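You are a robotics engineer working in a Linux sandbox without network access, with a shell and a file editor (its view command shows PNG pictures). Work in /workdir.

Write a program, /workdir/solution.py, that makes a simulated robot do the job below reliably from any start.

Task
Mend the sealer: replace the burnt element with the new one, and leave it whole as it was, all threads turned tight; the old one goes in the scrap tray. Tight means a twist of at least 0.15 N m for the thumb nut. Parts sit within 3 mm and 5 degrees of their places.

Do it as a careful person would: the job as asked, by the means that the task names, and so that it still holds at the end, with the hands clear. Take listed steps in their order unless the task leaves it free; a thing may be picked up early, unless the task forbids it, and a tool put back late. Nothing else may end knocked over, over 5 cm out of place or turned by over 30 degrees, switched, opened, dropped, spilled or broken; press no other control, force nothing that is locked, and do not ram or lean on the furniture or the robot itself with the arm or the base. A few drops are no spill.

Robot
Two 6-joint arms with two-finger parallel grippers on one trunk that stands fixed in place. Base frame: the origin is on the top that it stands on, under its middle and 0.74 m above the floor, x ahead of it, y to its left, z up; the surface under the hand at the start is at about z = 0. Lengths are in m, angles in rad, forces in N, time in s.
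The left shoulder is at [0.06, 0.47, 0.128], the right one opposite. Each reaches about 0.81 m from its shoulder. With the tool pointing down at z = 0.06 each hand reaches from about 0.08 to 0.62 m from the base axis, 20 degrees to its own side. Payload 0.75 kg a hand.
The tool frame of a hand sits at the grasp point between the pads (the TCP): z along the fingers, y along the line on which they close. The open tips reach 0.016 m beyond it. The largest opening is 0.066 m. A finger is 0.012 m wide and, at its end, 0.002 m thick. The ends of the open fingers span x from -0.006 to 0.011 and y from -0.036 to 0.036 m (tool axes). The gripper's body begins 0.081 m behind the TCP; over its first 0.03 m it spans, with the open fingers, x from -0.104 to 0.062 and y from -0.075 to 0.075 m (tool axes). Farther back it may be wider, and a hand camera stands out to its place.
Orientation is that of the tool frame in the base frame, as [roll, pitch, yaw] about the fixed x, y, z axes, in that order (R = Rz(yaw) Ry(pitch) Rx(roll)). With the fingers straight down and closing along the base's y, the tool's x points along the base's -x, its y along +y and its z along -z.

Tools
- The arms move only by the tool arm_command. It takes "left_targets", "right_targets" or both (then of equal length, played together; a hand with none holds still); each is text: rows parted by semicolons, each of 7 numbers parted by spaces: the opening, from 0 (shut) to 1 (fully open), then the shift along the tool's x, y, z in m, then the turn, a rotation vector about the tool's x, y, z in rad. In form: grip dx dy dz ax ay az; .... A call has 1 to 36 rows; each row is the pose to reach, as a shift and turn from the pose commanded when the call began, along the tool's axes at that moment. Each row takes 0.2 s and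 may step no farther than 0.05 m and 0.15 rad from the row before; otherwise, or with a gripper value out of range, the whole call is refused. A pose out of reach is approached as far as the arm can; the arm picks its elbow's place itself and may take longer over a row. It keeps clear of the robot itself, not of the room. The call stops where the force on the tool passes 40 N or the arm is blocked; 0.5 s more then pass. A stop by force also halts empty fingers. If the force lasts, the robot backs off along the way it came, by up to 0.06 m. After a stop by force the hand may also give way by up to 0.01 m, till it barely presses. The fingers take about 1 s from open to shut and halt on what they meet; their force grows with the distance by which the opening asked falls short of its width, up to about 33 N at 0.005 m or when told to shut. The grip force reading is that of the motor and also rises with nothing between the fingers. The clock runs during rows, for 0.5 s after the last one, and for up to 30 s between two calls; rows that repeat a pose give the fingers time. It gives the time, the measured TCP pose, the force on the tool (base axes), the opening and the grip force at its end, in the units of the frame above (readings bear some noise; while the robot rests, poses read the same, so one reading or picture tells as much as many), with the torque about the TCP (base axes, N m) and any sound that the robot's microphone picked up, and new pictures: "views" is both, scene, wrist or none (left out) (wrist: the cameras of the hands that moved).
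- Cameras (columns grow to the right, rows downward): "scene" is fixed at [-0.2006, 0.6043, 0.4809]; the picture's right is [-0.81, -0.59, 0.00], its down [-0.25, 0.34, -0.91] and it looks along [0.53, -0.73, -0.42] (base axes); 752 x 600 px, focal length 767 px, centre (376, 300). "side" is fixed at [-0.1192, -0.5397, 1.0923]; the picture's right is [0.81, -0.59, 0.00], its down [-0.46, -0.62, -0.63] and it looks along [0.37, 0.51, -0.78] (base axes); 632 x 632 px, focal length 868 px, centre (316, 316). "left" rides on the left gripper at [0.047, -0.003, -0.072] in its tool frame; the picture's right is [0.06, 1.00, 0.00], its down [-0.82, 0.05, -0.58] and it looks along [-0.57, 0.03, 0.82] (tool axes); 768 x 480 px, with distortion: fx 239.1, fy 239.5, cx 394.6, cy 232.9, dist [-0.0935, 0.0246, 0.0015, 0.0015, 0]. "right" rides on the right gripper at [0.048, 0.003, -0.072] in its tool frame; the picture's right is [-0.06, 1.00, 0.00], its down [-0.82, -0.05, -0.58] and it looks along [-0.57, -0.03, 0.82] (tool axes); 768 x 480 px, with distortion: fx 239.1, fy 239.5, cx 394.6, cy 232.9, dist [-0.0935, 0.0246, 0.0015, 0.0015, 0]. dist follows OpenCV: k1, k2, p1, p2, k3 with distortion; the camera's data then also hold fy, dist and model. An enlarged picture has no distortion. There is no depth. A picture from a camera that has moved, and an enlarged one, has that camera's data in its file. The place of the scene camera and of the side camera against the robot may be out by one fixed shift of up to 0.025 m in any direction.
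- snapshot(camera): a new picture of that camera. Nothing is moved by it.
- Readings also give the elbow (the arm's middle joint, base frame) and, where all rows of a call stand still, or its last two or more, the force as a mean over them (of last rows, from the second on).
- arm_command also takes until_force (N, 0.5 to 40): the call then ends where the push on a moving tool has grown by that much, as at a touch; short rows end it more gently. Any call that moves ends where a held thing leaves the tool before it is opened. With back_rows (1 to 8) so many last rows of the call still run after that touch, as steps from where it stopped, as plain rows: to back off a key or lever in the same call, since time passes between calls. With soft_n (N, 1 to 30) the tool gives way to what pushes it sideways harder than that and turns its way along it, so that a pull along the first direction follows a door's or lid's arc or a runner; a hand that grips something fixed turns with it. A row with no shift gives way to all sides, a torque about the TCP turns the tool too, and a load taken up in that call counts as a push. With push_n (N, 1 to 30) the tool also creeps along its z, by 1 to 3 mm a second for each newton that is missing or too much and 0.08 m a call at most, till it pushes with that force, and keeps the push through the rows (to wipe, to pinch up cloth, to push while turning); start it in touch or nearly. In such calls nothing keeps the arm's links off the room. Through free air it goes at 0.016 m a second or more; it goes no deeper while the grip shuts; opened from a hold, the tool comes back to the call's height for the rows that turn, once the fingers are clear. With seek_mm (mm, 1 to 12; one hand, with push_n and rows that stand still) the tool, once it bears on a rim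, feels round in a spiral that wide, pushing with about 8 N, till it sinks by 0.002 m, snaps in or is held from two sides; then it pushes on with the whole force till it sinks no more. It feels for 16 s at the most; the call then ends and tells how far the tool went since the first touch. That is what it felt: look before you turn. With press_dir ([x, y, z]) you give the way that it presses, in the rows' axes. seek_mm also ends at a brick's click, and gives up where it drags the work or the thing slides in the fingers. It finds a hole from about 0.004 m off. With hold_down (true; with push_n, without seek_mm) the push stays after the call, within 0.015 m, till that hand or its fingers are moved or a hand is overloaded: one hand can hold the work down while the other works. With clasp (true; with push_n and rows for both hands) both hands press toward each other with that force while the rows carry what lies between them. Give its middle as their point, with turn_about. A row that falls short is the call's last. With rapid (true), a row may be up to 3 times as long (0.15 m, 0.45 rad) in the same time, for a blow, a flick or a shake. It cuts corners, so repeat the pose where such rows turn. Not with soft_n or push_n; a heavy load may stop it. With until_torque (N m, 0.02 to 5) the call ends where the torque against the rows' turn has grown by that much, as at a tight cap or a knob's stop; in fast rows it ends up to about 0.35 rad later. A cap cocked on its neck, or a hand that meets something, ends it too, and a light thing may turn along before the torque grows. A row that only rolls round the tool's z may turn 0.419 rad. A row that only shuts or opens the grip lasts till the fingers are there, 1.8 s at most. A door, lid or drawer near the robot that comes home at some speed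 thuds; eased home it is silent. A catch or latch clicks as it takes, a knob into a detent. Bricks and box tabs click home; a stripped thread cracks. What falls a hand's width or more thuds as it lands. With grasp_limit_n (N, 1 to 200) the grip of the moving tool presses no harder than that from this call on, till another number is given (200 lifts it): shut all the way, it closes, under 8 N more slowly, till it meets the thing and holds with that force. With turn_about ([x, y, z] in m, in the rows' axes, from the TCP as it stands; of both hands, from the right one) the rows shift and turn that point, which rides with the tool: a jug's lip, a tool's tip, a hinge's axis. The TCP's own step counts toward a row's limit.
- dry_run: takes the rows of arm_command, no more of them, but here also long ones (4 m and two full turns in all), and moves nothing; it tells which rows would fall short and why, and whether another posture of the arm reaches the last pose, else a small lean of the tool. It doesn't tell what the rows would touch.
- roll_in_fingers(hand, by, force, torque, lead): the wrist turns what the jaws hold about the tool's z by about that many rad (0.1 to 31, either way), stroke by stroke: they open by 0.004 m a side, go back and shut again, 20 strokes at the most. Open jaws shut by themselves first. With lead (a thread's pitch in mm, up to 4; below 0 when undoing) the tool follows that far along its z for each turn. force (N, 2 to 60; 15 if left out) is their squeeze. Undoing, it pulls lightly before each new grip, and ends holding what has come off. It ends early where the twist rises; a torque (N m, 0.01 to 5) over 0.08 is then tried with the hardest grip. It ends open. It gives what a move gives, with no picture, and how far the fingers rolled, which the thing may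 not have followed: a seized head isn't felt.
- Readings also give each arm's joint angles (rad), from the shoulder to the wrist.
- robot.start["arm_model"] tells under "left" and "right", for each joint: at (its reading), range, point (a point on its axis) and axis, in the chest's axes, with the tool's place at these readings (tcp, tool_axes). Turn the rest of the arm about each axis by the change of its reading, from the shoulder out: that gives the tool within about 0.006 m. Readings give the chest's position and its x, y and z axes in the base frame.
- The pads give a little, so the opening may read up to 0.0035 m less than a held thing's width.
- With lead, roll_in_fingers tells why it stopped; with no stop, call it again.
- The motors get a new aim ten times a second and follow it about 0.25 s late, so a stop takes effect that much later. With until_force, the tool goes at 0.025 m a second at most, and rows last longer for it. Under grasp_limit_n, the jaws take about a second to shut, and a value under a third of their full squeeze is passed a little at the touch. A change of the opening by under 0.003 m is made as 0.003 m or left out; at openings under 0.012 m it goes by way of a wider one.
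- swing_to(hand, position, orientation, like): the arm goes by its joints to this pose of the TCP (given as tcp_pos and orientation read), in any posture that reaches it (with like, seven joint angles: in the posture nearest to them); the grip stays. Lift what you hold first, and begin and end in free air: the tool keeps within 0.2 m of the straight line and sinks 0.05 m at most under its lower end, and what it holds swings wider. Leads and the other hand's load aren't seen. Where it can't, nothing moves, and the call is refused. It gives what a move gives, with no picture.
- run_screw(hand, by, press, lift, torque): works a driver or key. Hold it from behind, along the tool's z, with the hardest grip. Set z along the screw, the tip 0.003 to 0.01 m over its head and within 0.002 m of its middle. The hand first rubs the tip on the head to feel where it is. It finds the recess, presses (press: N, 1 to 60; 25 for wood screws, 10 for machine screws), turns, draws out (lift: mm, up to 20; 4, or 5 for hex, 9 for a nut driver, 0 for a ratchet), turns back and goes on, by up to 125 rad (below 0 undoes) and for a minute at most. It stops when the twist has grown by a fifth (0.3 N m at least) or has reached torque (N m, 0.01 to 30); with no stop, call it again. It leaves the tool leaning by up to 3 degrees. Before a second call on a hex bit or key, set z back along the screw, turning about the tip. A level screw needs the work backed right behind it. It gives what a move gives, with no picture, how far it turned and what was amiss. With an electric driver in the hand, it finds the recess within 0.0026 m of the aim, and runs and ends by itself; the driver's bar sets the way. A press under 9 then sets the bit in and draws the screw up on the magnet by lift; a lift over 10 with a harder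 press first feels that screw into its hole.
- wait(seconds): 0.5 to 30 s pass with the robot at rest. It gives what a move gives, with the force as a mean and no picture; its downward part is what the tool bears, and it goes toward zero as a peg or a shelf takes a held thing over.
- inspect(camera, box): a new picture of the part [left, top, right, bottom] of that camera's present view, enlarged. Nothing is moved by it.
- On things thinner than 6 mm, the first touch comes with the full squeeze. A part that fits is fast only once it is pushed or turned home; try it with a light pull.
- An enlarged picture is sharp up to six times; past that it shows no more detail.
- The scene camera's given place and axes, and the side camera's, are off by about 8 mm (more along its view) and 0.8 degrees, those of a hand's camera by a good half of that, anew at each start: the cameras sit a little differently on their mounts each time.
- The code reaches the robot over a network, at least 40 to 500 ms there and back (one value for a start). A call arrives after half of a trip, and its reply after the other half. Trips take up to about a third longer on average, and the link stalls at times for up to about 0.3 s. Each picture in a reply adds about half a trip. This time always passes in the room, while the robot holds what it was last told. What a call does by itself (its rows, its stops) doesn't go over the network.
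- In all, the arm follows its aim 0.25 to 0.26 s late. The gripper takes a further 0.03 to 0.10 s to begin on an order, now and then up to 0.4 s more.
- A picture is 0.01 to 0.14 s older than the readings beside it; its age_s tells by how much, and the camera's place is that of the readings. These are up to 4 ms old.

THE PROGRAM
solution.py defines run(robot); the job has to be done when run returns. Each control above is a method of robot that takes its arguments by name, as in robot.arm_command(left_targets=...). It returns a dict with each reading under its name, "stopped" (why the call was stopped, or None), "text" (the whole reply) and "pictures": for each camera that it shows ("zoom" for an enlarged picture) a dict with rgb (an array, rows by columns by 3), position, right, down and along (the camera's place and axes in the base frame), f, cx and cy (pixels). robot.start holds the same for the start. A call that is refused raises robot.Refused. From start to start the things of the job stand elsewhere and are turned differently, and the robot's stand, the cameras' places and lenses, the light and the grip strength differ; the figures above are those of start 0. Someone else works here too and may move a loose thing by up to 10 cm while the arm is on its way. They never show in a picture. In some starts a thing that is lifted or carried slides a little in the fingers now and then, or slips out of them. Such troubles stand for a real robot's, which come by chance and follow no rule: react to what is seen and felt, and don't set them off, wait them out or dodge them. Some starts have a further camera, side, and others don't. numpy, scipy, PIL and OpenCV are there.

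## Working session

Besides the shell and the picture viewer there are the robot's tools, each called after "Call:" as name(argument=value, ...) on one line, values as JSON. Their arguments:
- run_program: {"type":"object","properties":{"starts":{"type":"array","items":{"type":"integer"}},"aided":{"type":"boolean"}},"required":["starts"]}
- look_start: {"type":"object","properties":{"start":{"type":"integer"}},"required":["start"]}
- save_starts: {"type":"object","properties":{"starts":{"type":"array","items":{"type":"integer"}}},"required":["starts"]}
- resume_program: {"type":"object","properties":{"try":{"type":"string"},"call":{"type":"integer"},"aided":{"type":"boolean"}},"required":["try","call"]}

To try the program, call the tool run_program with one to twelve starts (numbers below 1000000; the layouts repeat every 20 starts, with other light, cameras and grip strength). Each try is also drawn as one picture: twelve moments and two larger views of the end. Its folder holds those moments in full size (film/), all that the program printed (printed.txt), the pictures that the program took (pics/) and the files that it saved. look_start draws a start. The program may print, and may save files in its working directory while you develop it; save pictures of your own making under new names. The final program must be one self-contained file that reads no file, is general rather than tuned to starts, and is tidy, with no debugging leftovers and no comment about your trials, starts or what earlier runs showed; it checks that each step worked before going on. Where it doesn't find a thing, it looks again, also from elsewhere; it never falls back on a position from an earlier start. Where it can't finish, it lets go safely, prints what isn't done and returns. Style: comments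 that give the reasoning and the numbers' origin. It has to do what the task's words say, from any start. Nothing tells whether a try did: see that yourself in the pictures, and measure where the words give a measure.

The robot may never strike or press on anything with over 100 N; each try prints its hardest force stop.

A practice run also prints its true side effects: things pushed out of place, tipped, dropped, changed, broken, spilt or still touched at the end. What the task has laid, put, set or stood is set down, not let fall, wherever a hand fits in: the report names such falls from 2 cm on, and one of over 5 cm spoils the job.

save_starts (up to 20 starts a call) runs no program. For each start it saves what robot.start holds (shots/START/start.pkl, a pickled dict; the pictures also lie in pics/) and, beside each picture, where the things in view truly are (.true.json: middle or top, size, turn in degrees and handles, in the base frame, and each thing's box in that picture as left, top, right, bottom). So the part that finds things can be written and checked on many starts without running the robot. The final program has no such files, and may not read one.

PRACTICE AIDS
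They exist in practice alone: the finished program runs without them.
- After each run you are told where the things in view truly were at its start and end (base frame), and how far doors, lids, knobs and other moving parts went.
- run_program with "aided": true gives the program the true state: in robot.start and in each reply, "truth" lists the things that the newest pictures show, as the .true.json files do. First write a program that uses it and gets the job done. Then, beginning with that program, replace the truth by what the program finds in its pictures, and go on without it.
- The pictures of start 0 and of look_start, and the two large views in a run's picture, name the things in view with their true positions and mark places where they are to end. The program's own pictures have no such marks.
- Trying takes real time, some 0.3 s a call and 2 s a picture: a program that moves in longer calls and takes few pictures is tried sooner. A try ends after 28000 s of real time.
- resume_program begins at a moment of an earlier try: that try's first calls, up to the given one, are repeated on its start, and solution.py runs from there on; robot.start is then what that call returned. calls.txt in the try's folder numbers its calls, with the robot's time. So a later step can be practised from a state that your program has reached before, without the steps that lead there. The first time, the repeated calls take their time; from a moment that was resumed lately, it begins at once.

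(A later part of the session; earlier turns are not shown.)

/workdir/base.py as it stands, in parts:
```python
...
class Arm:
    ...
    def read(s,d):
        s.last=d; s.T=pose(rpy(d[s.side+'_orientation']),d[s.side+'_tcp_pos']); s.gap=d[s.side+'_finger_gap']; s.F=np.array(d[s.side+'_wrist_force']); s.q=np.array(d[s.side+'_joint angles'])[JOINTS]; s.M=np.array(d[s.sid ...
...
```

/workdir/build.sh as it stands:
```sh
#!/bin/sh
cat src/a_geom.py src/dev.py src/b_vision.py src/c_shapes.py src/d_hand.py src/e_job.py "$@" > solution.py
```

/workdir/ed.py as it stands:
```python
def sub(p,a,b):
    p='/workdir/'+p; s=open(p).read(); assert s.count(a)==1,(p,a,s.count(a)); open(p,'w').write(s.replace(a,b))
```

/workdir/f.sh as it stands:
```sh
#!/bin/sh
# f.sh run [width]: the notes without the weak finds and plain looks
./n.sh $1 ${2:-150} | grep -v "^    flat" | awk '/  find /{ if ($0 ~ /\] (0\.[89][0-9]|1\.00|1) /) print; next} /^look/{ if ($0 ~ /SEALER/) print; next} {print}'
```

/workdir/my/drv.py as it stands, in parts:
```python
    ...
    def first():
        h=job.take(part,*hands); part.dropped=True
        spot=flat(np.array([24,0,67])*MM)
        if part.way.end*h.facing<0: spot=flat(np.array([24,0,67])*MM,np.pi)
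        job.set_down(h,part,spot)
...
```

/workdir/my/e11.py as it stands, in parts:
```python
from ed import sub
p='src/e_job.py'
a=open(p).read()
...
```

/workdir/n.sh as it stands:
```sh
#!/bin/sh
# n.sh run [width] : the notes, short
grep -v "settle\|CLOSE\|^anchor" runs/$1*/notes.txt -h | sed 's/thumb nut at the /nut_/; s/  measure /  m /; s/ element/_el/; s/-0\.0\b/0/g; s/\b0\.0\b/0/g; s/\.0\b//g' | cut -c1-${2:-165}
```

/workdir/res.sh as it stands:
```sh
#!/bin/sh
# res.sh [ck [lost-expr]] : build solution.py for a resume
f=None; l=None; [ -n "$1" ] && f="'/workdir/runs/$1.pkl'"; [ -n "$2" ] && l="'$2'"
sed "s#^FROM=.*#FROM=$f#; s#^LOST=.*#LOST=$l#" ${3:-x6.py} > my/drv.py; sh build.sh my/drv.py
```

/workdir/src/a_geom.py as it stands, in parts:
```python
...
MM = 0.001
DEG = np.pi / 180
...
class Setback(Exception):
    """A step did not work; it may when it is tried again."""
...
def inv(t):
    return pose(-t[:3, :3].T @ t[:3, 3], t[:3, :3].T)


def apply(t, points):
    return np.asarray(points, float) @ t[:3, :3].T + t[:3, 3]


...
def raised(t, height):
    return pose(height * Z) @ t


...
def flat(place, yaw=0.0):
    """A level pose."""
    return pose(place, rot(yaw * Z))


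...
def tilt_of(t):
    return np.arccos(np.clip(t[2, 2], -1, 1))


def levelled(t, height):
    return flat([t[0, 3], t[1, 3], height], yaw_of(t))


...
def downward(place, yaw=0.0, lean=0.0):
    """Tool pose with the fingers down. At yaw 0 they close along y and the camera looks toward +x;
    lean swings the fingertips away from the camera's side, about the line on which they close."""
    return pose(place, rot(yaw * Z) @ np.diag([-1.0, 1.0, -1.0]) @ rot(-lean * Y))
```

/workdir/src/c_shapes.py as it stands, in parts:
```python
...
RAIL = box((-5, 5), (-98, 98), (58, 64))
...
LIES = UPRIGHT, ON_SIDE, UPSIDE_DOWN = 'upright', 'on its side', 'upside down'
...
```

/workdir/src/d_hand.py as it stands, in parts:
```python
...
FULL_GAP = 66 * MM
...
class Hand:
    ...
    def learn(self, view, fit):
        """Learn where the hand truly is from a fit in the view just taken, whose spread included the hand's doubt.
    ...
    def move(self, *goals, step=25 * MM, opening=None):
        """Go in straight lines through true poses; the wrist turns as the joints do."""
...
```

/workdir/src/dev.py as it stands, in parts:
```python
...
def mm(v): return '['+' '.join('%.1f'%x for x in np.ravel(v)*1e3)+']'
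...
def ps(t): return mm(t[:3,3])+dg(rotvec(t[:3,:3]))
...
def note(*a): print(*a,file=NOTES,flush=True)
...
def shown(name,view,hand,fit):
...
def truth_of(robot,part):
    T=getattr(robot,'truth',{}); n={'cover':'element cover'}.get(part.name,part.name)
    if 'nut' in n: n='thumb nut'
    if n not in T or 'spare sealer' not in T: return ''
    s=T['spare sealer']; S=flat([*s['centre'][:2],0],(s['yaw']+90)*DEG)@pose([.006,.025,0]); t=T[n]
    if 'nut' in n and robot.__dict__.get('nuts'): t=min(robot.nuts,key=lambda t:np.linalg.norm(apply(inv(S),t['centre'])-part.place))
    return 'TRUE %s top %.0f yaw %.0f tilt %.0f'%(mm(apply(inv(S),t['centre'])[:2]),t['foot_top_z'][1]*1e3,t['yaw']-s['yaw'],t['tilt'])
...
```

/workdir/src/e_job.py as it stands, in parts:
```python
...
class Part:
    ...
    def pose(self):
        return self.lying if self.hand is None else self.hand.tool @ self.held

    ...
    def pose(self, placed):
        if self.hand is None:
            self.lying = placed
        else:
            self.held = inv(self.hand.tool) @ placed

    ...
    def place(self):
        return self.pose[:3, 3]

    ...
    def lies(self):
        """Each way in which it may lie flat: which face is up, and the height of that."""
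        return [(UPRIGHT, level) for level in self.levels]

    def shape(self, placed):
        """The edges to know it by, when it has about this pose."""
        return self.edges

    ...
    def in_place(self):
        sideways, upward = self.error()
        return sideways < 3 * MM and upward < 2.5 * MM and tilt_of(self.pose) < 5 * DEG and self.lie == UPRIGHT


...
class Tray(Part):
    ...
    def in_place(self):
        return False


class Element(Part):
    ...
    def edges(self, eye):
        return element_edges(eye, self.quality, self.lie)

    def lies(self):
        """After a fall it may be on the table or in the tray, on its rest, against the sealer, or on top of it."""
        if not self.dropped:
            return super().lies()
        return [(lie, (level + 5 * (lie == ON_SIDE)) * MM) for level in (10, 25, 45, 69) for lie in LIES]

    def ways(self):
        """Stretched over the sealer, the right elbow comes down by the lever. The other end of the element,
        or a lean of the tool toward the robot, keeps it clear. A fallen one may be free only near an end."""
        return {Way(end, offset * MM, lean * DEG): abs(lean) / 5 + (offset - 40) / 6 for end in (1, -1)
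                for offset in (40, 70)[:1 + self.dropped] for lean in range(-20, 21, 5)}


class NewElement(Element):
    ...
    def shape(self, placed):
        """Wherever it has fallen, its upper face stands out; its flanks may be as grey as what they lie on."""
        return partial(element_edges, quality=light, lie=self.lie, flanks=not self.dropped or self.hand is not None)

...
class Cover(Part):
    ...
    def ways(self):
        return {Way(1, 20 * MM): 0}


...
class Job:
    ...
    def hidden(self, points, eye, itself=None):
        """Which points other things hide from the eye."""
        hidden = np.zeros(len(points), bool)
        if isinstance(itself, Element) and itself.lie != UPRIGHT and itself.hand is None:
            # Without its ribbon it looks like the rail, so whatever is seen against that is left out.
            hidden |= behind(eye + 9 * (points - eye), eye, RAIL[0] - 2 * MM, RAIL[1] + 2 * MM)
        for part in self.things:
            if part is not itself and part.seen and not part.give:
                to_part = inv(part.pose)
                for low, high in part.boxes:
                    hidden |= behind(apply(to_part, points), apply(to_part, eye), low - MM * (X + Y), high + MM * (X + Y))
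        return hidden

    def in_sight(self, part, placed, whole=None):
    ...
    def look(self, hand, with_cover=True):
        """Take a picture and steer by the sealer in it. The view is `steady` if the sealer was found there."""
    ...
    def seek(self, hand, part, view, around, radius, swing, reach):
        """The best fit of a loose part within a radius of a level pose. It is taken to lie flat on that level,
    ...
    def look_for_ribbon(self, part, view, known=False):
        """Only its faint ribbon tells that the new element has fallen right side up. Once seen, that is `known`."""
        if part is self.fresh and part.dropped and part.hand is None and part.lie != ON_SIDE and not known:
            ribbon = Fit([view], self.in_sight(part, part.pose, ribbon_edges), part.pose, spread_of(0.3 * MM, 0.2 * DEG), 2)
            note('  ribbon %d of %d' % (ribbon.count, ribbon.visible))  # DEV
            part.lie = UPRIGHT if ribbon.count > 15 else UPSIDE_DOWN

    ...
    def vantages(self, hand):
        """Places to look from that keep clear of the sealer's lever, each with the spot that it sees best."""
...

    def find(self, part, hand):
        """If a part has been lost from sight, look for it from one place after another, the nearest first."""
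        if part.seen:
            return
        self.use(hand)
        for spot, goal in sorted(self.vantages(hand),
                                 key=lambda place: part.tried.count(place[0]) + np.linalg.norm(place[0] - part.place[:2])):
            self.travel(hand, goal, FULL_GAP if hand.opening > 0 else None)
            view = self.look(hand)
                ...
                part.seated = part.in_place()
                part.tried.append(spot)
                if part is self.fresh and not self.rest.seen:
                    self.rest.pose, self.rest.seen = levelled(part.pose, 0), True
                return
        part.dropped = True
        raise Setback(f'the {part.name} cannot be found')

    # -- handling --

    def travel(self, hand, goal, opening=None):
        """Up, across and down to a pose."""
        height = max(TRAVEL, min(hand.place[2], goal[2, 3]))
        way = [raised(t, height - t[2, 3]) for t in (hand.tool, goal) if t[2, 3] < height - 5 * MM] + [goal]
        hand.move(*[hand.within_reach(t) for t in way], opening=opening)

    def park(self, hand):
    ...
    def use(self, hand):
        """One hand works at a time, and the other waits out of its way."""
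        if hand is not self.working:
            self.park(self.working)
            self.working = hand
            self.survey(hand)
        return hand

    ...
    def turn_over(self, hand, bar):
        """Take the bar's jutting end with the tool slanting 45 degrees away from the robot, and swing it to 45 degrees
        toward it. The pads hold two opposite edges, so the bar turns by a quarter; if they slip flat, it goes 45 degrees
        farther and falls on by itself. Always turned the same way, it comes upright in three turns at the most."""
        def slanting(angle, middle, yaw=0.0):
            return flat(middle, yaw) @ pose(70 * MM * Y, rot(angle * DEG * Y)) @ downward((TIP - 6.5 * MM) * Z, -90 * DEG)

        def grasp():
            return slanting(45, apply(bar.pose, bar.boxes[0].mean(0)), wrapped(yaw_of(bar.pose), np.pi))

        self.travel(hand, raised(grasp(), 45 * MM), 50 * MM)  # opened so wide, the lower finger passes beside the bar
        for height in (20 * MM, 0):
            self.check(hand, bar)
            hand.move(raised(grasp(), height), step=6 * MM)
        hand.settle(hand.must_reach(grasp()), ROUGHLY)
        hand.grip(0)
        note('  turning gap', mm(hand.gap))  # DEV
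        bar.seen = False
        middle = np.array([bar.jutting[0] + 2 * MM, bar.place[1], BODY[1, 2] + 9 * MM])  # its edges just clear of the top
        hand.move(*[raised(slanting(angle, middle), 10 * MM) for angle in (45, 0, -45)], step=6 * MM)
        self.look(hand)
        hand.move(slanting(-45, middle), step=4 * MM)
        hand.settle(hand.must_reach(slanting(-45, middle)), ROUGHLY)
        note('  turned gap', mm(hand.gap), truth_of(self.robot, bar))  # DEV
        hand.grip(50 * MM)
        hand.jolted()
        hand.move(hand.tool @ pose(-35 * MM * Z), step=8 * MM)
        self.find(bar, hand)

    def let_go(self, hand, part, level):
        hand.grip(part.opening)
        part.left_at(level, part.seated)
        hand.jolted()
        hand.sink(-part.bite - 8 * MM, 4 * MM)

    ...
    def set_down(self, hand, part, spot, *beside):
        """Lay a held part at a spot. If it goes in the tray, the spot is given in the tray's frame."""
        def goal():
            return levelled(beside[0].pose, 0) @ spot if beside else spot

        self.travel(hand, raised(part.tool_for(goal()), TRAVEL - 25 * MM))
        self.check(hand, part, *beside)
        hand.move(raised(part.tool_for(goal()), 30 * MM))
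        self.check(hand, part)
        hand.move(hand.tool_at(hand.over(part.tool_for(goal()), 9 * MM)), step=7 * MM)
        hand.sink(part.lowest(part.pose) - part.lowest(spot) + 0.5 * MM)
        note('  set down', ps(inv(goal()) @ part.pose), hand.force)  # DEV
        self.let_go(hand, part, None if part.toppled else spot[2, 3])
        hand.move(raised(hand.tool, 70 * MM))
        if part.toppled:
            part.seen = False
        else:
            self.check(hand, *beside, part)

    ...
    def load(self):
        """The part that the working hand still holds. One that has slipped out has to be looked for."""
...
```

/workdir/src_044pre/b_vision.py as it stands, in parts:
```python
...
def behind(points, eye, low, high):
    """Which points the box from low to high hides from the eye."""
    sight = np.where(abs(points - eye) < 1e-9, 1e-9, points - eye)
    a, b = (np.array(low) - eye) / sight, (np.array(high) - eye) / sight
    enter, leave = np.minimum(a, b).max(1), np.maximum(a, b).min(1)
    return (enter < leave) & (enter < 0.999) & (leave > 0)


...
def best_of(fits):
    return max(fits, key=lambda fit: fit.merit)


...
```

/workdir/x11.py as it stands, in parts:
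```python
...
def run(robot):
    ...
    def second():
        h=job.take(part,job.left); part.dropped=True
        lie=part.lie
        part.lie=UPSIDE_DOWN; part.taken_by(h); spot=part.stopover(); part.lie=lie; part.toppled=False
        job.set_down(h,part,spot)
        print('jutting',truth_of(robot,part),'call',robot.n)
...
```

View /workdir/my/m.png

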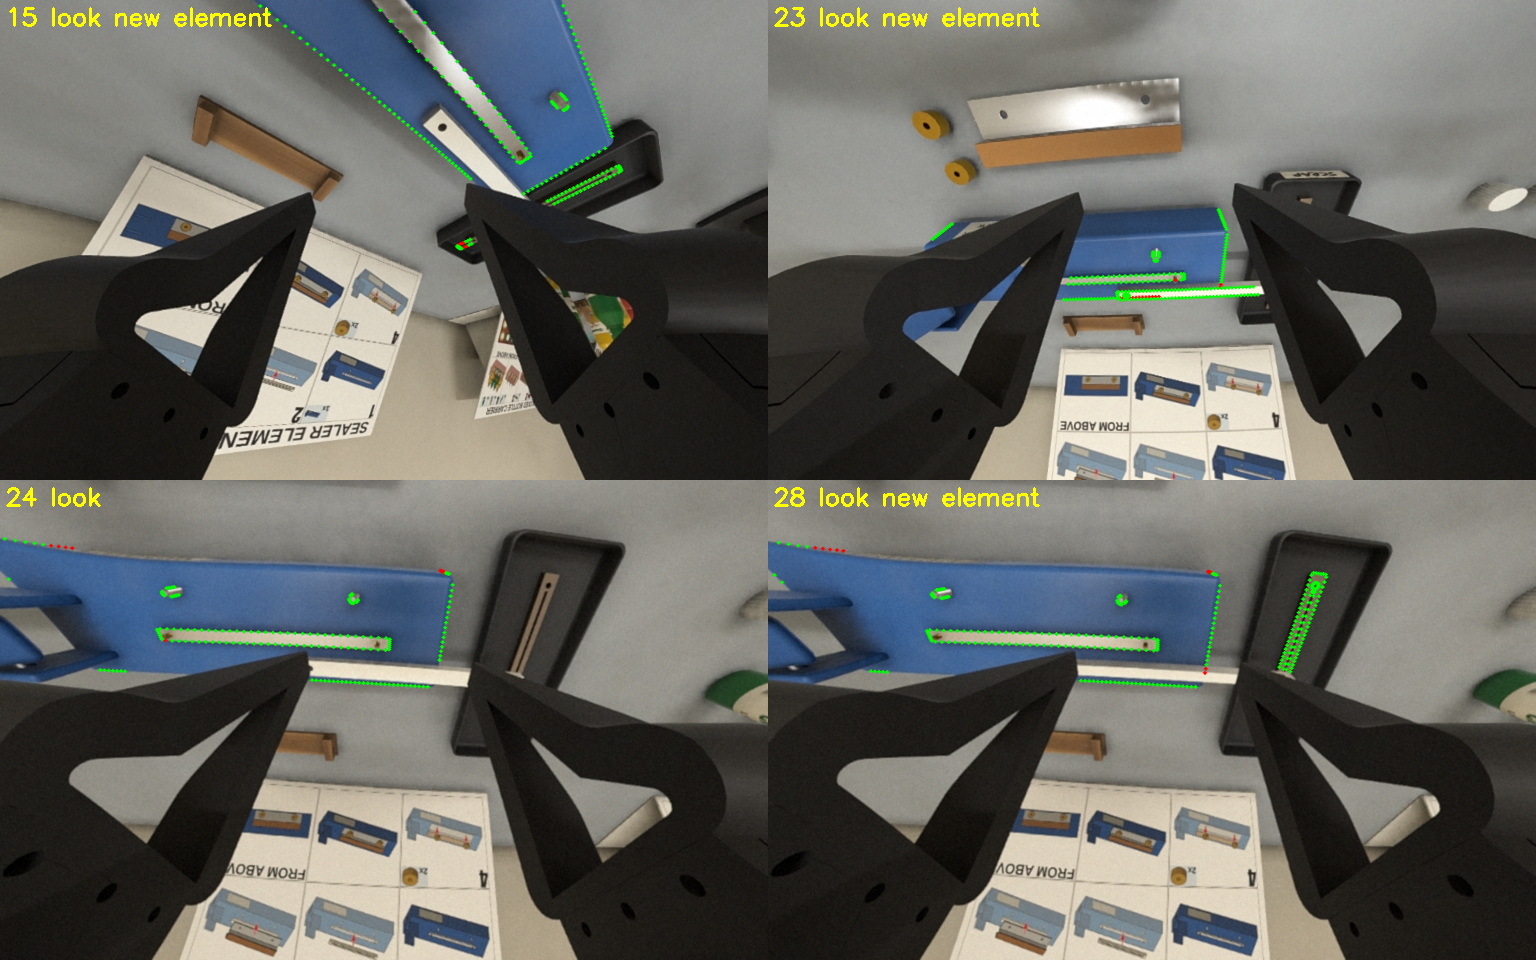

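```bash
cd /workdir && ./f.sh 055_start7 150 | grep -n "turn\|ribbon\|mounted\|seated\|=====" | tail -32 | cut -c1-110 | awk '{printf "%s | ", $0} END{print ""}'; cat > t40.py <<'EOF'
import pickle,glob,cv2,numpy as np
for run in sorted(glob.glob('runs/04[02]_*'))+['runs/055_start7','runs/049_start7']:
    try: L=pickle.load(open(run+'/log.pkl','rb'))
    except Exception as e: continue
    out={'burnt':[], 'new':[]}
    for n,p,d in L:
        for k in out:
            if n.endswith(k+' element') and d['dots']:
                P,I=d['dots'][-1]
                if I.sum()<40 or I.mean()<0.7: continue
                m=np.zeros(p['rgb'].shape[:2],np.uint8); cv2.fillConvexPoly(m,cv2.convexHull(P[I].astype(np.int32)),1); m=cv2.erode(m,np.ones((3,3)))
                c=p['rgb'][m>0].astype(float); c=c[c.sum(1)>150]
                if len(c)<20: continue
                white=np.percentile(p['rgb'][::4,::4].min(-1),99.5)
                out[k].append((np.median((c[:,0]-c[:,2])/(c.sum(1)+25)),np.median(c.min(1))/white))
    print(run[5:],*['%s warm %.3f..%.3f bright %.2f..%.2f'%(k,np.min(v,0)[0],np.max(v,0)[0],np.min(v,0)[1],np.max(v,0)[1]) for k,v in out.items() if v])
EOF
python t40.py
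```

```text
20:  ribbon 0 of 21 | 22:  ribbon 0 of 44 | 25:  ribbon 0 of 40 | 27:  ribbon 0 of 52 | 29:  ribbon 0 of 54 | 59:  ribbon 0 of 7 | 61:  ribbon 0 of 9 | 63:  ribbon 0 of 23 | 65:  turning gap [8.1] | 66:  turned gap [7.8] TRUE [13.6 121.7] top 94 yaw 173 tilt 45 | 74:  ribbon 32 of 32 | 109:  ribbon 64 of 66 | 148:  ribbon 54 of 54 | 162:  turning gap [8.1] | 163:  turned gap [7.8] TRUE [16.5 120.6] top 95 yaw 174 tilt 136 | 167:  ribbon 0 of 17 | 168:===== real pic 78 | 169:  ribbon 0 of 2 | 171:  ribbon 3 of 16 | 173:  turning gap [14.8] | 174:  turned gap [7.8] TRUE [24.5 118.5] top 89 yaw 174 tilt 45 | 176:  ribbon 38 of 44 | 194:  mounted [0] [-3.4 -6.8  5.6] | 196:  seated [0.7 0.3] | 
040_start0 burnt warm 0.086..0.095 bright 0.33..0.49 new warm 0.039..0.048 bright 0.68..0.92
040_start1 burnt warm 0.119..0.126 bright 0.31..0.37 new warm 0.003..0.048 bright 0.84..0.99
040_start3 burnt warm 0.101..0.108 bright 0.29..0.43 new warm 0.064..0.090 bright 0.44..0.78
040_start5 burnt warm 0.112..0.120 bright 0.31..0.51 new warm 0.057..0.080 bright 0.42..0.77
040_start6 burnt warm 0.093..0.098 bright 0.32..0.40 new warm 0.056..0.066 bright 0.72..0.86
042_start17 burnt warm 0.096..0.101 bright 0.31..0.41 new warm 0.018..0.050 bright 0.56..0.80
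042_start18 burnt warm 0.112..0.118 bright 0.28..0.37 new warm 0.053..0.073 bright 0.68..0.86
042_start19 burnt warm 0.131..0.137 bright 0.32..0.40 new warm 0.085..0.107 bright 0.44..0.85
042_start7 burnt warm 0.112..0.117 bright 0.32..0.39 new warm 0.045..0.054 bright 0.66..0.84
042_start8 burnt warm 0.084..0.089 bright 0.31..0.38 new warm 0.070..0.079 bright 0.63..0.78
055_start7 new warm 0.029..0.123 bright 0.29..1.01
049_start7 new warm 0.030..0.059 bright 0.59..0.98
```

```bash
cd /workdir && cat ed.py; cat > /tmp/p.py <<'EOF'
from ed import sub
F='src/e_job.py'
sub(F,'''        hidden = np.zeros(len(points), bool)
        if isinstance(itself, Element) and itself.lie != UPRIGHT and itself.hand is None:
            # Without its ribbon it looks like the rail, so whatever is seen against that is left out.
            hidden |= behind(eye + 9 * (points - eye), eye, RAIL[0] - 2 * MM, RAIL[1] + 2 * MM)
        for part in self.things:
            if part is not itself and part.seen and not part.give:
                to_part = inv(part.pose)
                for low, high in part.boxes:
                    hidden |= behind(apply(to_part, points), apply(to_part, eye), low - MM * (X + Y), high + MM * (X + Y))
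        return hidden
''','''        def covered(far, placed, boxes, margin):
            far, near = apply(inv(placed), far), apply(inv(placed), eye)
            return np.any([behind(far, near, low - margin, high + margin) for low, high in boxes], 0)

        hidden = [covered(points, thing.pose, thing.boxes, MM * (X + Y))
                  for thing in self.things if thing is not itself and thing.seen and not thing.give]
        # A loose element could be mistaken for the other one and, without its ribbon, for the rail.
        # So whatever is seen against these is left out, too.
        if isinstance(itself, Element) and itself.hand is None:
            beyond = eye + 9 * (points - eye)
            if itself.lie != UPRIGHT:
                hidden.append(covered(beyond, np.eye(4), [RAIL], 2 * MM))
            if itself is self.fresh:
                hidden.append(covered(beyond, self.burnt.pose, self.burnt.boxes, 7 * MM))
        return np.any(hidden, 0)
''')
s=open(F).read()
i=s.index("    def find(self, part, hand):"); j=s.index("    # -- handling --")
s=s[:i]+'''    def spot(self, hand, part, near, radius, lies):
        """Look whether a lost part lies within a radius of a point of the table's plane, in one of the given ways."""
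        view, fits = self.look(hand), []
        for lie, level in lies:
            part.lie, around = lie, flat([*near, level], 90 * DEG if part is self.tray else 0)
            fits.append(self.seek(hand, part, view, around, radius, part.swing, 5))
            fits[-1].lie = lie
            note('  find', part.name, lie, mm(level), '%.2f %d' % (fits[-1].share, fits[-1].count), ps(fits[-1].pose), 'ASKEW' * (fits[-1].level is None), truth_of(self.robot, part))  # DEV
            if lie == UPRIGHT and fits[-1].share > 0.85 and fits[-1].count > 0.7 * len(part.edges(Z).points):
                break
        fit = best_of(fits)
        part.lie = fit.lie
        shown(part.name, view, None, fit)  # DEV
        if fit.share > 0.7 and fit.count > 0.45 * len(part.edges(Z).points):
            part.pose, part.level, part.seen = hand.learn(view, fit), fit.level, True
            self.look_for_ribbon(part, view)
            part.seated = part.in_place()
            if part is self.fresh and not self.rest.seen:
                self.rest.pose, self.rest.seen = levelled(part.pose, 0), True
        return part.seen

    def find(self, part, hand):
        """If a part has been lost from sight, look for it from one place after another, the nearest first."""
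        if part.seen:
            return
        self.use(hand)
        for near, goal in sorted(self.vantages(hand),
                                 key=lambda one: part.tried.count(one[0]) + np.linalg.norm(one[0] - part.place[:2])):
            self.travel(hand, goal, FULL_GAP if hand.opening > 0 else None)
            if self.spot(hand, part, near, 0.18, part.lies()):
                part.tried.append(near)
                return
        part.dropped = True
        raise Setback(f'the {part.name} cannot be found')

'''+s[j:]
open(F,'w').write(s)
sub(F,'''        hand.move(hand.tool @ pose(-35 * MM * Z), step=8 * MM)
        self.find(bar, hand)
''','''        hand.move(hand.tool @ pose(-35 * MM * Z), step=8 * MM)
        self.travel(hand, downward(middle + [0, 0.01, 0.08], -90 * DEG), FULL_GAP)  # its flanks do not show from here
        self.spot(hand, bar, middle[:2], 30 * MM, [(lie, (67 + 5 * (lie == ON_SIDE)) * MM) for lie in LIES])
''')
sub(F,'''        self.let_go(hand, part, None if part.toppled else spot[2, 3])
        hand.move(raised(hand.tool, 70 * MM))
        if part.toppled:
            part.seen = False
''','''        tips_over = tilt_of(spot) > 1 * DEG or part.toppled and part in self.nuts
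        self.let_go(hand, part, None if tips_over else spot[2, 3])
        hand.move(raised(hand.tool, 70 * MM))
        if tips_over:
            part.seen = False
''')
sub(F,"        tips_over = tilt_of(spot) > 1 * DEG or part.toppled and part in self.nuts\n","        tips_over = part.toppled and part in self.nuts\n")
EOF
PYTHONPATH=. python /tmp/p.py && grep -n "UPRIGHT, \|^LIES" src/c_shapes.py
```

```text
def sub(p,a,b):
    p='/workdir/'+p; s=open(p).read(); assert s.count(a)==1,(p,a,s.count(a)); open(p,'w').write(s.replace(a,b))
19:LIES = UPRIGHT, ON_SIDE, UPSIDE_DOWN = 'upright', 'on its side', 'upside down'
```

```bash
cd /workdir && sed -i 's/^RIGHT_FIRST=.*/RIGHT_FIRST=False/' x11.py && sed -i 's/h=job.take(part,job.left); part.dropped=True/h=job.take(part,job.left,job.right); part.dropped=True/' x11.py && ./res.sh 040_start3/ck_6 "" x11.py
```

```text
(no output)
```

Call:
resume_program(try="040_start3", call=246, aided=true)

```text
start 3: the program ran to its end; ended at 533 s after 74 calls; force stops 0; side effects: none; picture: runs/056_start3/film.png
truly, at the start (base frame, m): new element middle [0.408, -0.015, 0.021], turned -95.0 degrees; element cover middle [0.278, -0.065, 0.067], turned -90.0 degrees; thumb nut middle [0.263, 0.005, 0.07], turned -90.0 degrees; thumb nut middle [0.263, -0.135, 0.07], turned -90.0 degrees; burnt element middle [0.297, -0.065, 0.069], turned -90.0 degrees; scrap top [0.327, 0.175, 0.004], turned -90.0 degrees; spare sealer arm middle [0.297, -0.35, 0.25], turned to 125.0 degrees (shut 0.0, open 125.0); spare sealer middle [0.291, -0.09, 0.056], turned -90.0 degrees; scrap tray middle [0.327, 0.175, 0.013], turned -90.0 degrees; element rest middle [0.408, -0.015, 0.008], turned -95.0 degrees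; leaflet middle [0.587, -0.172, 0.133], turned -89.0 degrees; bottle cap middle [0.237, 0.405, 0.011], turned 90.0 degrees; refill bottle middle [0.327, 0.465, 0.07], turned -168.0 degrees
truly, at the end (base frame, m): new element middle [0.297, -0.065, 0.069], turned -90.0 degrees; element cover middle [0.144, -0.067, 0.009], turned -90.0 degrees; thumb nut middle [0.13, -0.207, 0.009], turned -109.0 degrees; thumb nut middle [0.177, -0.207, 0.009], turned -115.0 degrees; burnt element middle [0.331, 0.171, 0.009], turned 0.0 degrees; scrap top [0.328, 0.168, 0.004], turned -90.0 degrees; spare sealer middle [0.291, -0.09, 0.056], turned -90.0 degrees; element rest middle [0.408, -0.015, 0.008], turned -95.0 degrees; spare sealer arm middle [0.297, -0.35, 0.25], turned to 125.0 degrees (shut 0.0, open 125.0); scrap tray middle [0.328, 0.168, 0.013], turned -90.0 degrees; leaflet middle [0.587, -0.172, 0.133], turned -89.0 degrees; bottle cap middle [0.237, 0.405, 0.011], turned 90.0 degrees
truly, parts that move: spare sealer arm turns from 0 (shut) to 125 (open) degrees: 125 at the start, 125 to 125 on the way, 125 at the end
jutting TRUE [25.0 120.0] top 67 yaw 0 tilt 0 call 268
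turned upside down TRUE [14.0 120.0] top 67 yaw -1 tilt 180 call 284
finished True
```

```bash
cd /workdir; ./f.sh 056_start3 165 | grep -v "^sealer\|  gap \[\|grasp off\|  m new\|ribbon" | cut -c1-165 | head -60
```

```text
look 0 l 1.00 88 moved [0.6 0 0.6] [81.3 139.2 151.5][0.1 0.1] gap 65.9 SEALER AT (0.291, -0.09, -90, 0)
  find new_el upright [25] 0.91 205 [111.8 49.1 25.2][-0.1 0 -4.9]  TRUE [111 50] top 25 yaw -5 tilt 0
grasp left (Way(end=-1, offset=0.04, lean=0), 0) [15 20]
  set down [0.7 0.8 0.8][-0.2 0 0.1] [-2.6  3.3  4.8]
  turning gap [8.1]
  turned gap [7.9] TRUE [18 120] top 88 yaw -4 tilt 136
  find new_el upside down [67] 1.00 93 [14.8 119.2 67.2][0 0 -1.2]  TRUE [14 120] top 67 yaw -1 tilt 180
===== real pic 12
  turning gap [7.9]
  turned gap [7.9] TRUE [17 121] top 94 yaw -5 tilt 45
  find new_el upright [67] 0.92 143 [15.9 120.8 67.5][0 0 -1.9]  TRUE [15 121] top 67 yaw -2 tilt 0
  find new_el upside down [67] 1.00 103 [15.9 120.8 67.5][0 0 -1.9]  TRUE [15 121] top 67 yaw -2 tilt 0
grasp left (Way(end=-1, offset=0.04, lean=0), 0) [15 15.2]
  aim [0 -0.1 -0.5][-0.3 -0.3 0] hover [7.7]
  mounted [0.6] [ 4.4 -9.  10.3]
  seated [0.4 0.4]
```

```bash
cd /workdir && sed -n '/^WHAT/,$p' x10.py; sed -n 1,106p src/c_shapes.py | grep -v "# DEV"
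```

```text
WHAT='fresh'
DROPS=[(95,0,110,0,-45),(100,20,120,15,-60),(90,10,125,-15,-25)]
def run(robot):
    robot,(job,k)=load(FROM,robot); shim(job,robot)
    part=getattr(job,WHAT); hands={'fresh':(job.right,job.left),'burnt':(job.left,),'cover':(job.right,)}[WHAT]
    def attempts(what,step):
        for attempt in range(4):
            try:
                if attempt: job.recover()
                step(); return True
            except (Setback,robot.Refused) as e:
                print('SETBACK',what,':',str(e)[:90],'call',robot.n); note('SETBACK',e,'call',robot.n)
    try:
        for n,d in enumerate(DROPS+[None]):
            note('===== take',n,'pic',len(LOG))
            if not attempts('take',lambda:job.take(part,*hands)): print('FAILED'); return
            print('held',part.lie,truth_of(robot,part),'call',robot.n)
            if d is None: break
            x,y,z,yaw,roll=d; h=part.hand
            goal=flat(np.array([x,y,z])*MM,yaw*DEG)@pose(axes=rot(roll*DEG*Y))
            try:
                job.travel(h,raised(part.tool_for(goal),max(0,.11-z*MM))); job.check(h,part); h.move(part.tool_for(goal),step=8*MM)
                h.grip(part.width+8*MM)
            except Setback as e: note('drop:',e)
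            part.left_at(None); part.seen=False; part.dropped=True
            h.take(robot.wait(seconds=1)); h.move(h.within_reach(h.tool@pose(-25*MM*Z))); job.recover()
            keep('scene',robot.snapshot(camera='scene')['pictures']['scene'],{})
            print('drop',d,truth_of(robot,part))
            save('d%d'%n,robot,[job,k])
        if FINISH: print('finished',attempts('finish',job.steps()[k][1]))
    finally: dump()
FINISH=True

# ---------------------------------------------------------------------------------------------
# The shapes, as measured in enlarged pictures. The sealer's frame lies on the table under the middle
# of the element: y runs along the element away from the hinge, the studs are toward -x. A loose
# part's frame lies in the middle of its top, with y along its length.
# ---------------------------------------------------------------------------------------------

BODY = box((-54, 42), (-193, 143), (4, 58))
POSTS = box((-26, 26), (-187, -159), (58, 112))
LEVER = box((-17, 17), (0, 300), (-20, 12))  # the sealer's arm with its pad, along y from the hinge
LEVER_OPEN = pose([0, -173 * MM, 98 * MM], rot(125 * DEG * X))
STUDS = np.array([[-34, -70, 0], [-34, 70, 0]]) * MM
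STUD_TOP, PIN_TOP = 72 * MM, 71.3 * MM
RAIL = box((-5, 5), (-98, 98), (58, 64))
FITTINGS = [RAIL] + [stud + box((-3, 3), (-3, 3), (58, 72)) for stud in STUDS]
REST = [box((-20, 20), (-70, 70), (0, 4)), box((-20, 20), (-68, -56), (4, 16)), box((-20, 20), (56, 68), (4, 16))]
ELEMENT = box((-7, 7), (-98, 98), (-9, 0))
ON_EDGE = box((-4.5, 4.5), (-98, 98), (-14, 0))  # an element that has fallen on its side
LIES = UPRIGHT, ON_SIDE, UPSIDE_DOWN = 'upright', 'on its side', 'upside down'
ELEMENT_HOLES = np.array([[0, -88, 0], [0, 88, 0]]) * MM
CHANNEL = box((-12.4, 12.4), (-102, 102), (-19, 0))
FLANGE = box((-50, -12.4), (-102, 102), (-19, -16.5))
COVER_HOLES = STUDS + FLANGE[1, 2] * Z
NUT = box((-13, 13), (-13, 13), (-18, 0))
KNOB, COLLAR = np.array([[12.8, -12, 0], [7, -18, -12]]) * MM  # the nut's two bodies: radius, foot and top
KNOB_MIDDLE = -6 * MM * Z
TRAY = box((-50, 50), (-125, 125), (-25, 0))
TRAY_WALLS = [box(x, y, (-25, 0)) for x, y in (((-50, -47), (-125, 125)), ((47, 50), (-125, 125)),
                                               ((-50, 50), (-125, -122)), ((-50, 50), (122, 125)))]
TRAY_FLOOR = 4 * MM

# In the tool's frame, for the finger on the +y side of shut jaws.
TIP = 16 * MM
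TIP_CORNERS = np.array([[8.7, -0.3, 16], [-1.35, -0.3, 16], [8.7, 1.26, 16]]) * MM
FINGER_HULLS = [np.array(h) * MM for h in (
    [[8.7, 0, 16], [-1.4, 0, 16], [8.7, 1.6, 16], [15.6, 18, -20], [-28, 6.8, -60], [-28, 30, -60], [23, 30, -60]],
    [[16, 7, -27], [16, 30, -27], [22, 7, -60], [22, 50, -60], [20, 40, -39], [-28, 7, -60], [-28, 50, -60]])]
# The gripper's body and its camera, in the tool's frame.
GRIPPER = [box((-104, 62), (-75, 75), (-125, -81)), box((30, 62), (-12, 12), (-90, -62))]
# The arm's links are 104 mm wide at the elbow; 6 mm a side are added for the error of the readings.
# x runs from a link's joint to the next, y along the joint's axis.
UPPER_ARM = np.array([[x, y, z] for y in (-56, 56) for x, z in ((-25, -25), (-25, 25), (295, -25), (335, -25), (315, 85))]) * MM
FOREARM = np.array([[x, side * y, z] for side in (-1, 1) for z in (-24, 24) for x, y in ((-24, 58), (70, 58), (200, 28))]) * MM


def finger_hulls(gap):
    return [(hull + gap / 2 * Y) * [1, side, 1] for hull in FINGER_HULLS for side in (-1, 1)]


def finger_edges(gap):
    edges = Edges()
    for side in (-1, 1):
        mirror = np.array([1, side, 1])
        front, back, outer = TIP_CORNERS + gap / 2 * Y
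        for a, b, outward in ((front, back, [0, -1, 0.3]),
                              (outer, outer + np.array([4.87, 11.43, -25]) * MM, [0.3, 1, 0.3]),
                              (back, back + np.array([-8.88, 2.49, -25]) * MM, [-0.3, -1, 0])):
            edges.line(a * mirror, b * mirror, outward * mirror, dark, 0.7 * MM)
    return edges


def sealer_edges(eye):
    """The blue body, the steel rail under the element, and the studs."""
    edges = Edges()
    edges.outline(*BODY, 5 * MM, eye, blue, foot=False)
    edges.rectangle(*RAIL, RAIL[1, 2], warm, 6 * MM)
    for stud in STUDS:
        away = unit((stud - eye) * (X + Y))
        across = np.cross(Z, away)
        for side in (across, -across):
            edges.line(stud + 2.9 * MM * side + 60 * MM * Z, stud + 2.9 * MM * side + 69 * MM * Z, side, warm, 1.5 * MM)
        # The tip is chamfered: from above its shoulder is the outline, from a slant its flat end.
        steep = np.linalg.norm((stud - eye)[:2]) < 0.45 * (eye[2] - STUD_TOP)
        radius, height = (2.9 * MM, STUD_TOP - 2 * MM) if steep else (2 * MM, STUD_TOP)
        outward = np.array([rot(angle * Z) @ away for angle in np.linspace(-0.8, 0.8, 6)])
        edges.add(stud + radius * outward + height * Z, np.cross(Z, outward), outward, warm)
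    return edges


def cover_edges(eye):
    """The orange strip on the channel, and the steel flange with its two holes."""
    edges = Edges()
    edges.outline(CHANNEL[0] * (X + Y) - 1.6 * MM * Z, CHANNEL[1], 0.5 * MM, eye, warm)
    low, high = FLANGE
    corners = np.array([[high[0], low[1]], low[:2], [low[0], high[1]], high[:2]])
    for a, b, outward in zip(corners, corners[1:], (-Y, -X, Y)):
        edges.line([*a, high[2]], [*b, high[2]], outward, steel, 4 * MM)
    for hole in COVER_HOLES:
        edges.circle(hole, 4 * MM, dark)
    return edges.keep(~behind(edges.points, eye, CHANNEL[0] + MM, CHANNEL[1] - MM))


def ribbon_edges(eye):
    edges = Edges()
    edges.rectangle((-1.5 * MM, -83 * MM), (1.5 * MM, 83 * MM), 0, dark, 6 * MM)
    return edges
```

```bash
cd /workdir && sed -i "s/^WHAT=.*/WHAT='cover'/; s/^DROPS=.*/DROPS=[(-30,0,128,0,0),(-48,0,128,0,0),(-60,0,128,0,0)]/; /save('d%d'/d" x10.py && ./res.sh 040_start3/ck_7 "" x10.py
```

```text
(no output)
```

Call:
resume_program(try="040_start3", call=275, aided=true)

```text
start 3: the program ran to its end; ended at 894 s after 153 calls; force stops 0; side effects: none; picture: runs/057_start3/film.png
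truly, at the start (base frame, m): new element middle [0.408, -0.015, 0.021], turned -95.0 degrees; element cover middle [0.278, -0.065, 0.067], turned -90.0 degrees; thumb nut middle [0.263, 0.005, 0.07], turned -90.0 degrees; thumb nut middle [0.263, -0.135, 0.07], turned -90.0 degrees; burnt element middle [0.297, -0.065, 0.069], turned -90.0 degrees; scrap top [0.327, 0.175, 0.004], turned -90.0 degrees; spare sealer arm middle [0.297, -0.35, 0.25], turned to 125.0 degrees (shut 0.0, open 125.0); spare sealer middle [0.291, -0.09, 0.056], turned -90.0 degrees; scrap tray middle [0.327, 0.175, 0.013], turned -90.0 degrees; element rest middle [0.408, -0.015, 0.008], turned -95.0 degrees; leaflet middle [0.587, -0.172, 0.133], turned -89.0 degrees; bottle cap middle [0.237, 0.405, 0.011], turned 90.0 degrees; refill bottle middle [0.327, 0.465, 0.07], turned -168.0 degrees
truly, at the end (base frame, m): new element middle [0.297, -0.066, 0.069], turned -90.0 degrees; element cover middle [0.183, -0.064, 0.006], turned -91.0 degrees; thumb nut middle [0.13, -0.207, 0.009], turned -109.0 degrees; thumb nut middle [0.177, -0.207, 0.009], turned -115.0 degrees; burnt element middle [0.331, 0.171, 0.009], turned 0.0 degrees; scrap top [0.328, 0.168, 0.004], turned -90.0 degrees; spare sealer arm middle [0.297, -0.35, 0.25], turned to 125.0 degrees (shut 0.0, open 125.0); bottle cap middle [0.237, 0.405, 0.011], turned 90.0 degrees; scrap tray middle [0.328, 0.168, 0.013], turned -90.0 degrees; spare sealer middle [0.291, -0.09, 0.056], turned -90.0 degrees; refill bottle middle [0.327, 0.465, 0.07], turned -168.0 degrees; bottle cap middle [0.237, 0.465, 0.011], turned 90.0 degrees; bottle cap middle [0.237, 0.525, 0.011], turned 90.0 degrees; refill bottle middle [0.412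, 0.465, 0.07], turned -121.0 degrees; refill bottle middle [0.327, 0.55, 0.07], turned 98.0 degrees; bottle cap middle [0.237, 0.585, 0.011], turned 90.0 degrees
truly, parts that move: spare sealer arm turns from 0 (shut) to 125 (open) degrees: 125 at the start, 125 to 125 on the way, 125 at the end
SETBACK take : the cover is not where it was call 277
held upright TRUE [-134.0 63.0] top 48 yaw 1 tilt 0 call 302
drop (-30, 0, 128, 0, 0) TRUE [-49.0 -2.0] top 77 yaw 1 tilt 0
held upright TRUE [-46.0 19.0] top 132 yaw 0 tilt 2 call 341
drop (-48, 0, 128, 0, 0) TRUE [-114.0 1.0] top 27 yaw -1 tilt 157
SETBACK take : the cover cannot be found call 368
SETBACK take : the cover cannot be found call 388
SETBACK take : the cover cannot be found call 408
SETBACK take : the cover cannot be found call 428
FAILED
```

```bash
cd /workdir; ./f.sh 057_start3 165 | grep -v "^sealer\|  gap \[\|grasp off\|ribbon" | cut -c1-165 | head -60
```

```text
===== take 0 pic 0
grasp right (Way(end=1, offset=0.02, lean=0), 0) [15 20]
look 0 r 1.00 11 moved [0 0 0] [-136.6 -24.2 67.4][0.1 0] gap 39.9 SEALER AT (0.291, -0.09, -90, 0)
  MISS cover 0.46 92 [-102.4 26.6 18.8][0 -0.1 0.7]  moved [32.7 29.7 0]  TRUE [-121 61] top 19 yaw 1 tilt 0
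SETBACK the cover is not where it was call 277
  find cover upright [19] 0.91 198 [-102.5 62.2 18.5][0 -0.1 0.6]  TRUE [-121 61] top 19 yaw 1 tilt 0
grasp right (Way(end=1, offset=0.02, lean=0), 0) [-6.3 -3.3]
  m cover 0.95 185 [-102.6 61.5 18.7][0 0 0.9]  moved [-0.1 -0.7 -0.1]  TRUE [-121 61] top 19 yaw 1 tilt 0
  m cover 0.70 144 [-102.7 61.4 18.9][0 0.3 0.8]  moved [0 -0.3 0.1]  TRUE [-121 61] top 19 yaw 1 tilt 0
  find cover upright [19] 1.00 217 [-115.8 62.1 18.9][0 0 0.7]  TRUE [-135 62] top 19 yaw 1 tilt 0
grasp right (Way(end=1, offset=0.02, lean=0), 0) [0.2 3.2]
  m cover 0.90 157 [-116.1 62.5 19.1][0 0.1 0.7]  moved [-0.4 0.7 0.5]  TRUE [-135 62] top 19 yaw 1 tilt 0
  m cover 0.93 157 [-116 62.6 19][0 0.1 0.7]  moved [0 0 -0.1]  TRUE [-135 62] top 19 yaw 1 tilt 0
  m cover 0.95 160 [-116.2 62.6 19][0 0.1 0.8]  moved [-0.3 -0.1 -0.1]  TRUE [-135 62] top 19 yaw 1 tilt 0
  m cover 0.95 125 [-114.7 63.8 47.3][-0.4 0.1 0.9]  moved [0 -0.1 -0.8] held [0 -0.1 -0.8][1.1 -0.1 0.1] TRUE [-134 63] top 48 yaw 1 tilt 0
  m cover 0.95 125 [-30.8 -1.6 124.9][-0.4 0.1 -0.3]  moved [0 0 0] held [0.1 0 -0.8][1.1 -0.1 0.1] TRUE [-50 -2] top 125 yaw 0 tilt 0
===== take 1 pic 13
  find cover upright [77] 0.99 214 [-30.1 -1.7 76.7][0 -0.3 0.4]  TRUE [-49 -2] top 77 yaw 1 tilt 0
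grasp right (Way(end=1, offset=0.02, lean=0), 0) [-1.4 -1.4]
  m cover 0.90 157 [-30 -1.9 77][0 0 0.4]  moved [0 -0.2 0.2]  TRUE [-49 -2] top 77 yaw 1 tilt 0
  m cover 0.88 144 [-30.1 -3.1 77][-0.1 0 0.4]  moved [-0.1 -1.1 0.1]  TRUE [-49 -2] top 77 yaw 1 tilt 0
  m cover 0.91 149 [-30.1 -2.7 77][-0.1 0.1 0.5]  moved [0 0.5 0]  TRUE [-49 -2] top 77 yaw 1 tilt 0
  m cover 0.95 125 [-28.3 -2.4 105.1][1.1 -1 0.4]  moved [0.2 -0.4 -1.6] held [0.2 -0.4 -1.6][0.6 0.9 -0.2] TRUE [-47 -1] top 107 yaw 1 tilt 2
  m cover 0.94 124 [-46.9 -0.6 126.1][-0.4 -0.1 -0.2]  moved [0 0 0] held [0.2 -0.4 -1.5][0.6 0.8 -0.2] TRUE [-66 0] top 126 yaw 0 tilt 0
===== take 2 pic 21
SETBACK the cover cannot be found call 368
SETBACK the cover cannot be found call 388
SETBACK the cover cannot be found call 408
SETBACK the cover cannot be found call 428
```

```bash
cd /workdir && sed -i "s/^WHAT=.*/WHAT='burnt'/; s/^DROPS=.*/DROPS=[(8,50,128,20,0),(14,110,128,40,0),(20,160,128,62,0),(26,200,128,78,0)]/" x10.py && ./res.sh 040_start5/ck_5 "" x10.py
```

```text
(no output)
```

Call:
resume_program(try="040_start5", call=234, aided=true)

```text
start 5: the program ran to its end; ended at 665 s after 129 calls; force stops 0; side effects: none; picture: runs/058_start5/film.png
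truly, at the start (base frame, m): new element middle [0.466, -0.034, 0.021], turned -93.0 degrees; element cover middle [0.278, -0.065, 0.067], turned -90.0 degrees; thumb nut middle [0.263, 0.005, 0.07], turned -90.0 degrees; thumb nut middle [0.263, -0.135, 0.07], turned -90.0 degrees; burnt element middle [0.297, -0.065, 0.069], turned -90.0 degrees; scrap top [0.327, 0.175, 0.004], turned -90.0 degrees; spare sealer arm middle [0.297, -0.35, 0.25], turned to 125.0 degrees (shut 0.0, open 125.0); scrap tray middle [0.327, 0.175, 0.013], turned -90.0 degrees; spare sealer middle [0.291, -0.09, 0.056], turned -90.0 degrees; element rest middle [0.466, -0.034, 0.008], turned -93.0 degrees; leaflet middle [0.617, -0.2, 0.133], turned -89.0 degrees; bottle cap middle [0.237, 0.405, 0.011], turned 90.0 degrees; refill bottle middle [0.327, 0.465, 0.07], turned -168.0 degrees; refill bottle middle [0.412, 0.465, 0.07], turned -121.0 degrees; bottle cap middle [0.237, 0.465, 0.011], turned 90.0 degrees
truly, at the end (base frame, m): new element middle [0.466, -0.034, 0.021], turned -93.0 degrees; element cover middle [0.143, -0.068, 0.009], turned -90.0 degrees; thumb nut middle [0.126, -0.21, 0.009], turned -113.0 degrees; thumb nut middle [0.178, -0.206, 0.009], turned -156.0 degrees; burnt element middle [0.329, 0.186, 0.009], turned -3.0 degrees; scrap top [0.329, 0.187, 0.004], turned -93.0 degrees; scrap tray middle [0.329, 0.187, 0.013], turned -93.0 degrees; spare sealer arm middle [0.297, -0.35, 0.25], turned to 125.0 degrees (shut 0.0, open 125.0); bottle cap middle [0.237, 0.405, 0.011], turned 90.0 degrees; spare sealer middle [0.291, -0.09, 0.056], turned -90.0 degrees; refill bottle middle [0.327, 0.465, 0.07], turned -168.0 degrees; element rest middle [0.466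, -0.034, 0.008], turned -93.0 degrees; bottle cap middle [0.237, 0.465, 0.011], turned 90.0 degrees; refill bottle middle [0.412, 0.465, 0.07], turned -121.0 degrees; bottle cap middle [0.237, 0.525, 0.011], turned 90.0 degrees; refill bottle middle [0.327, 0.55, 0.07], turned 98.0 degrees
truly, parts that move: spare sealer arm turns from 0 (shut) to 125 (open) degrees: 125 at the start, 125 to 125 on the way, 125 at the end
held upright TRUE [0.0 0.0] top 95 yaw 0 tilt 1 call 249
drop (8, 50, 128, 20, 0) TRUE [5.0 52.0] top 81 yaw 25 tilt 9
held upright TRUE [7.0 52.0] top 101 yaw 25 tilt 8 call 276
drop (14, 110, 128, 40, 0) TRUE [16.0 126.0] top 67 yaw 41 tilt 0
held upright TRUE [17.0 124.0] top 91 yaw 41 tilt 1 call 303
drop (20, 160, 128, 62, 0) TRUE [52.0 251.0] top 13 yaw 70 tilt 180
held upside down TRUE [54.0 250.0] top 37 yaw 70 tilt 179 call 328
drop (26, 200, 128, 78, 0) TRUE [35.0 236.0] top 13 yaw 79 tilt 180
held upside down TRUE [36.0 237.0] top 38 yaw 80 tilt 179 call 351
finished True
```

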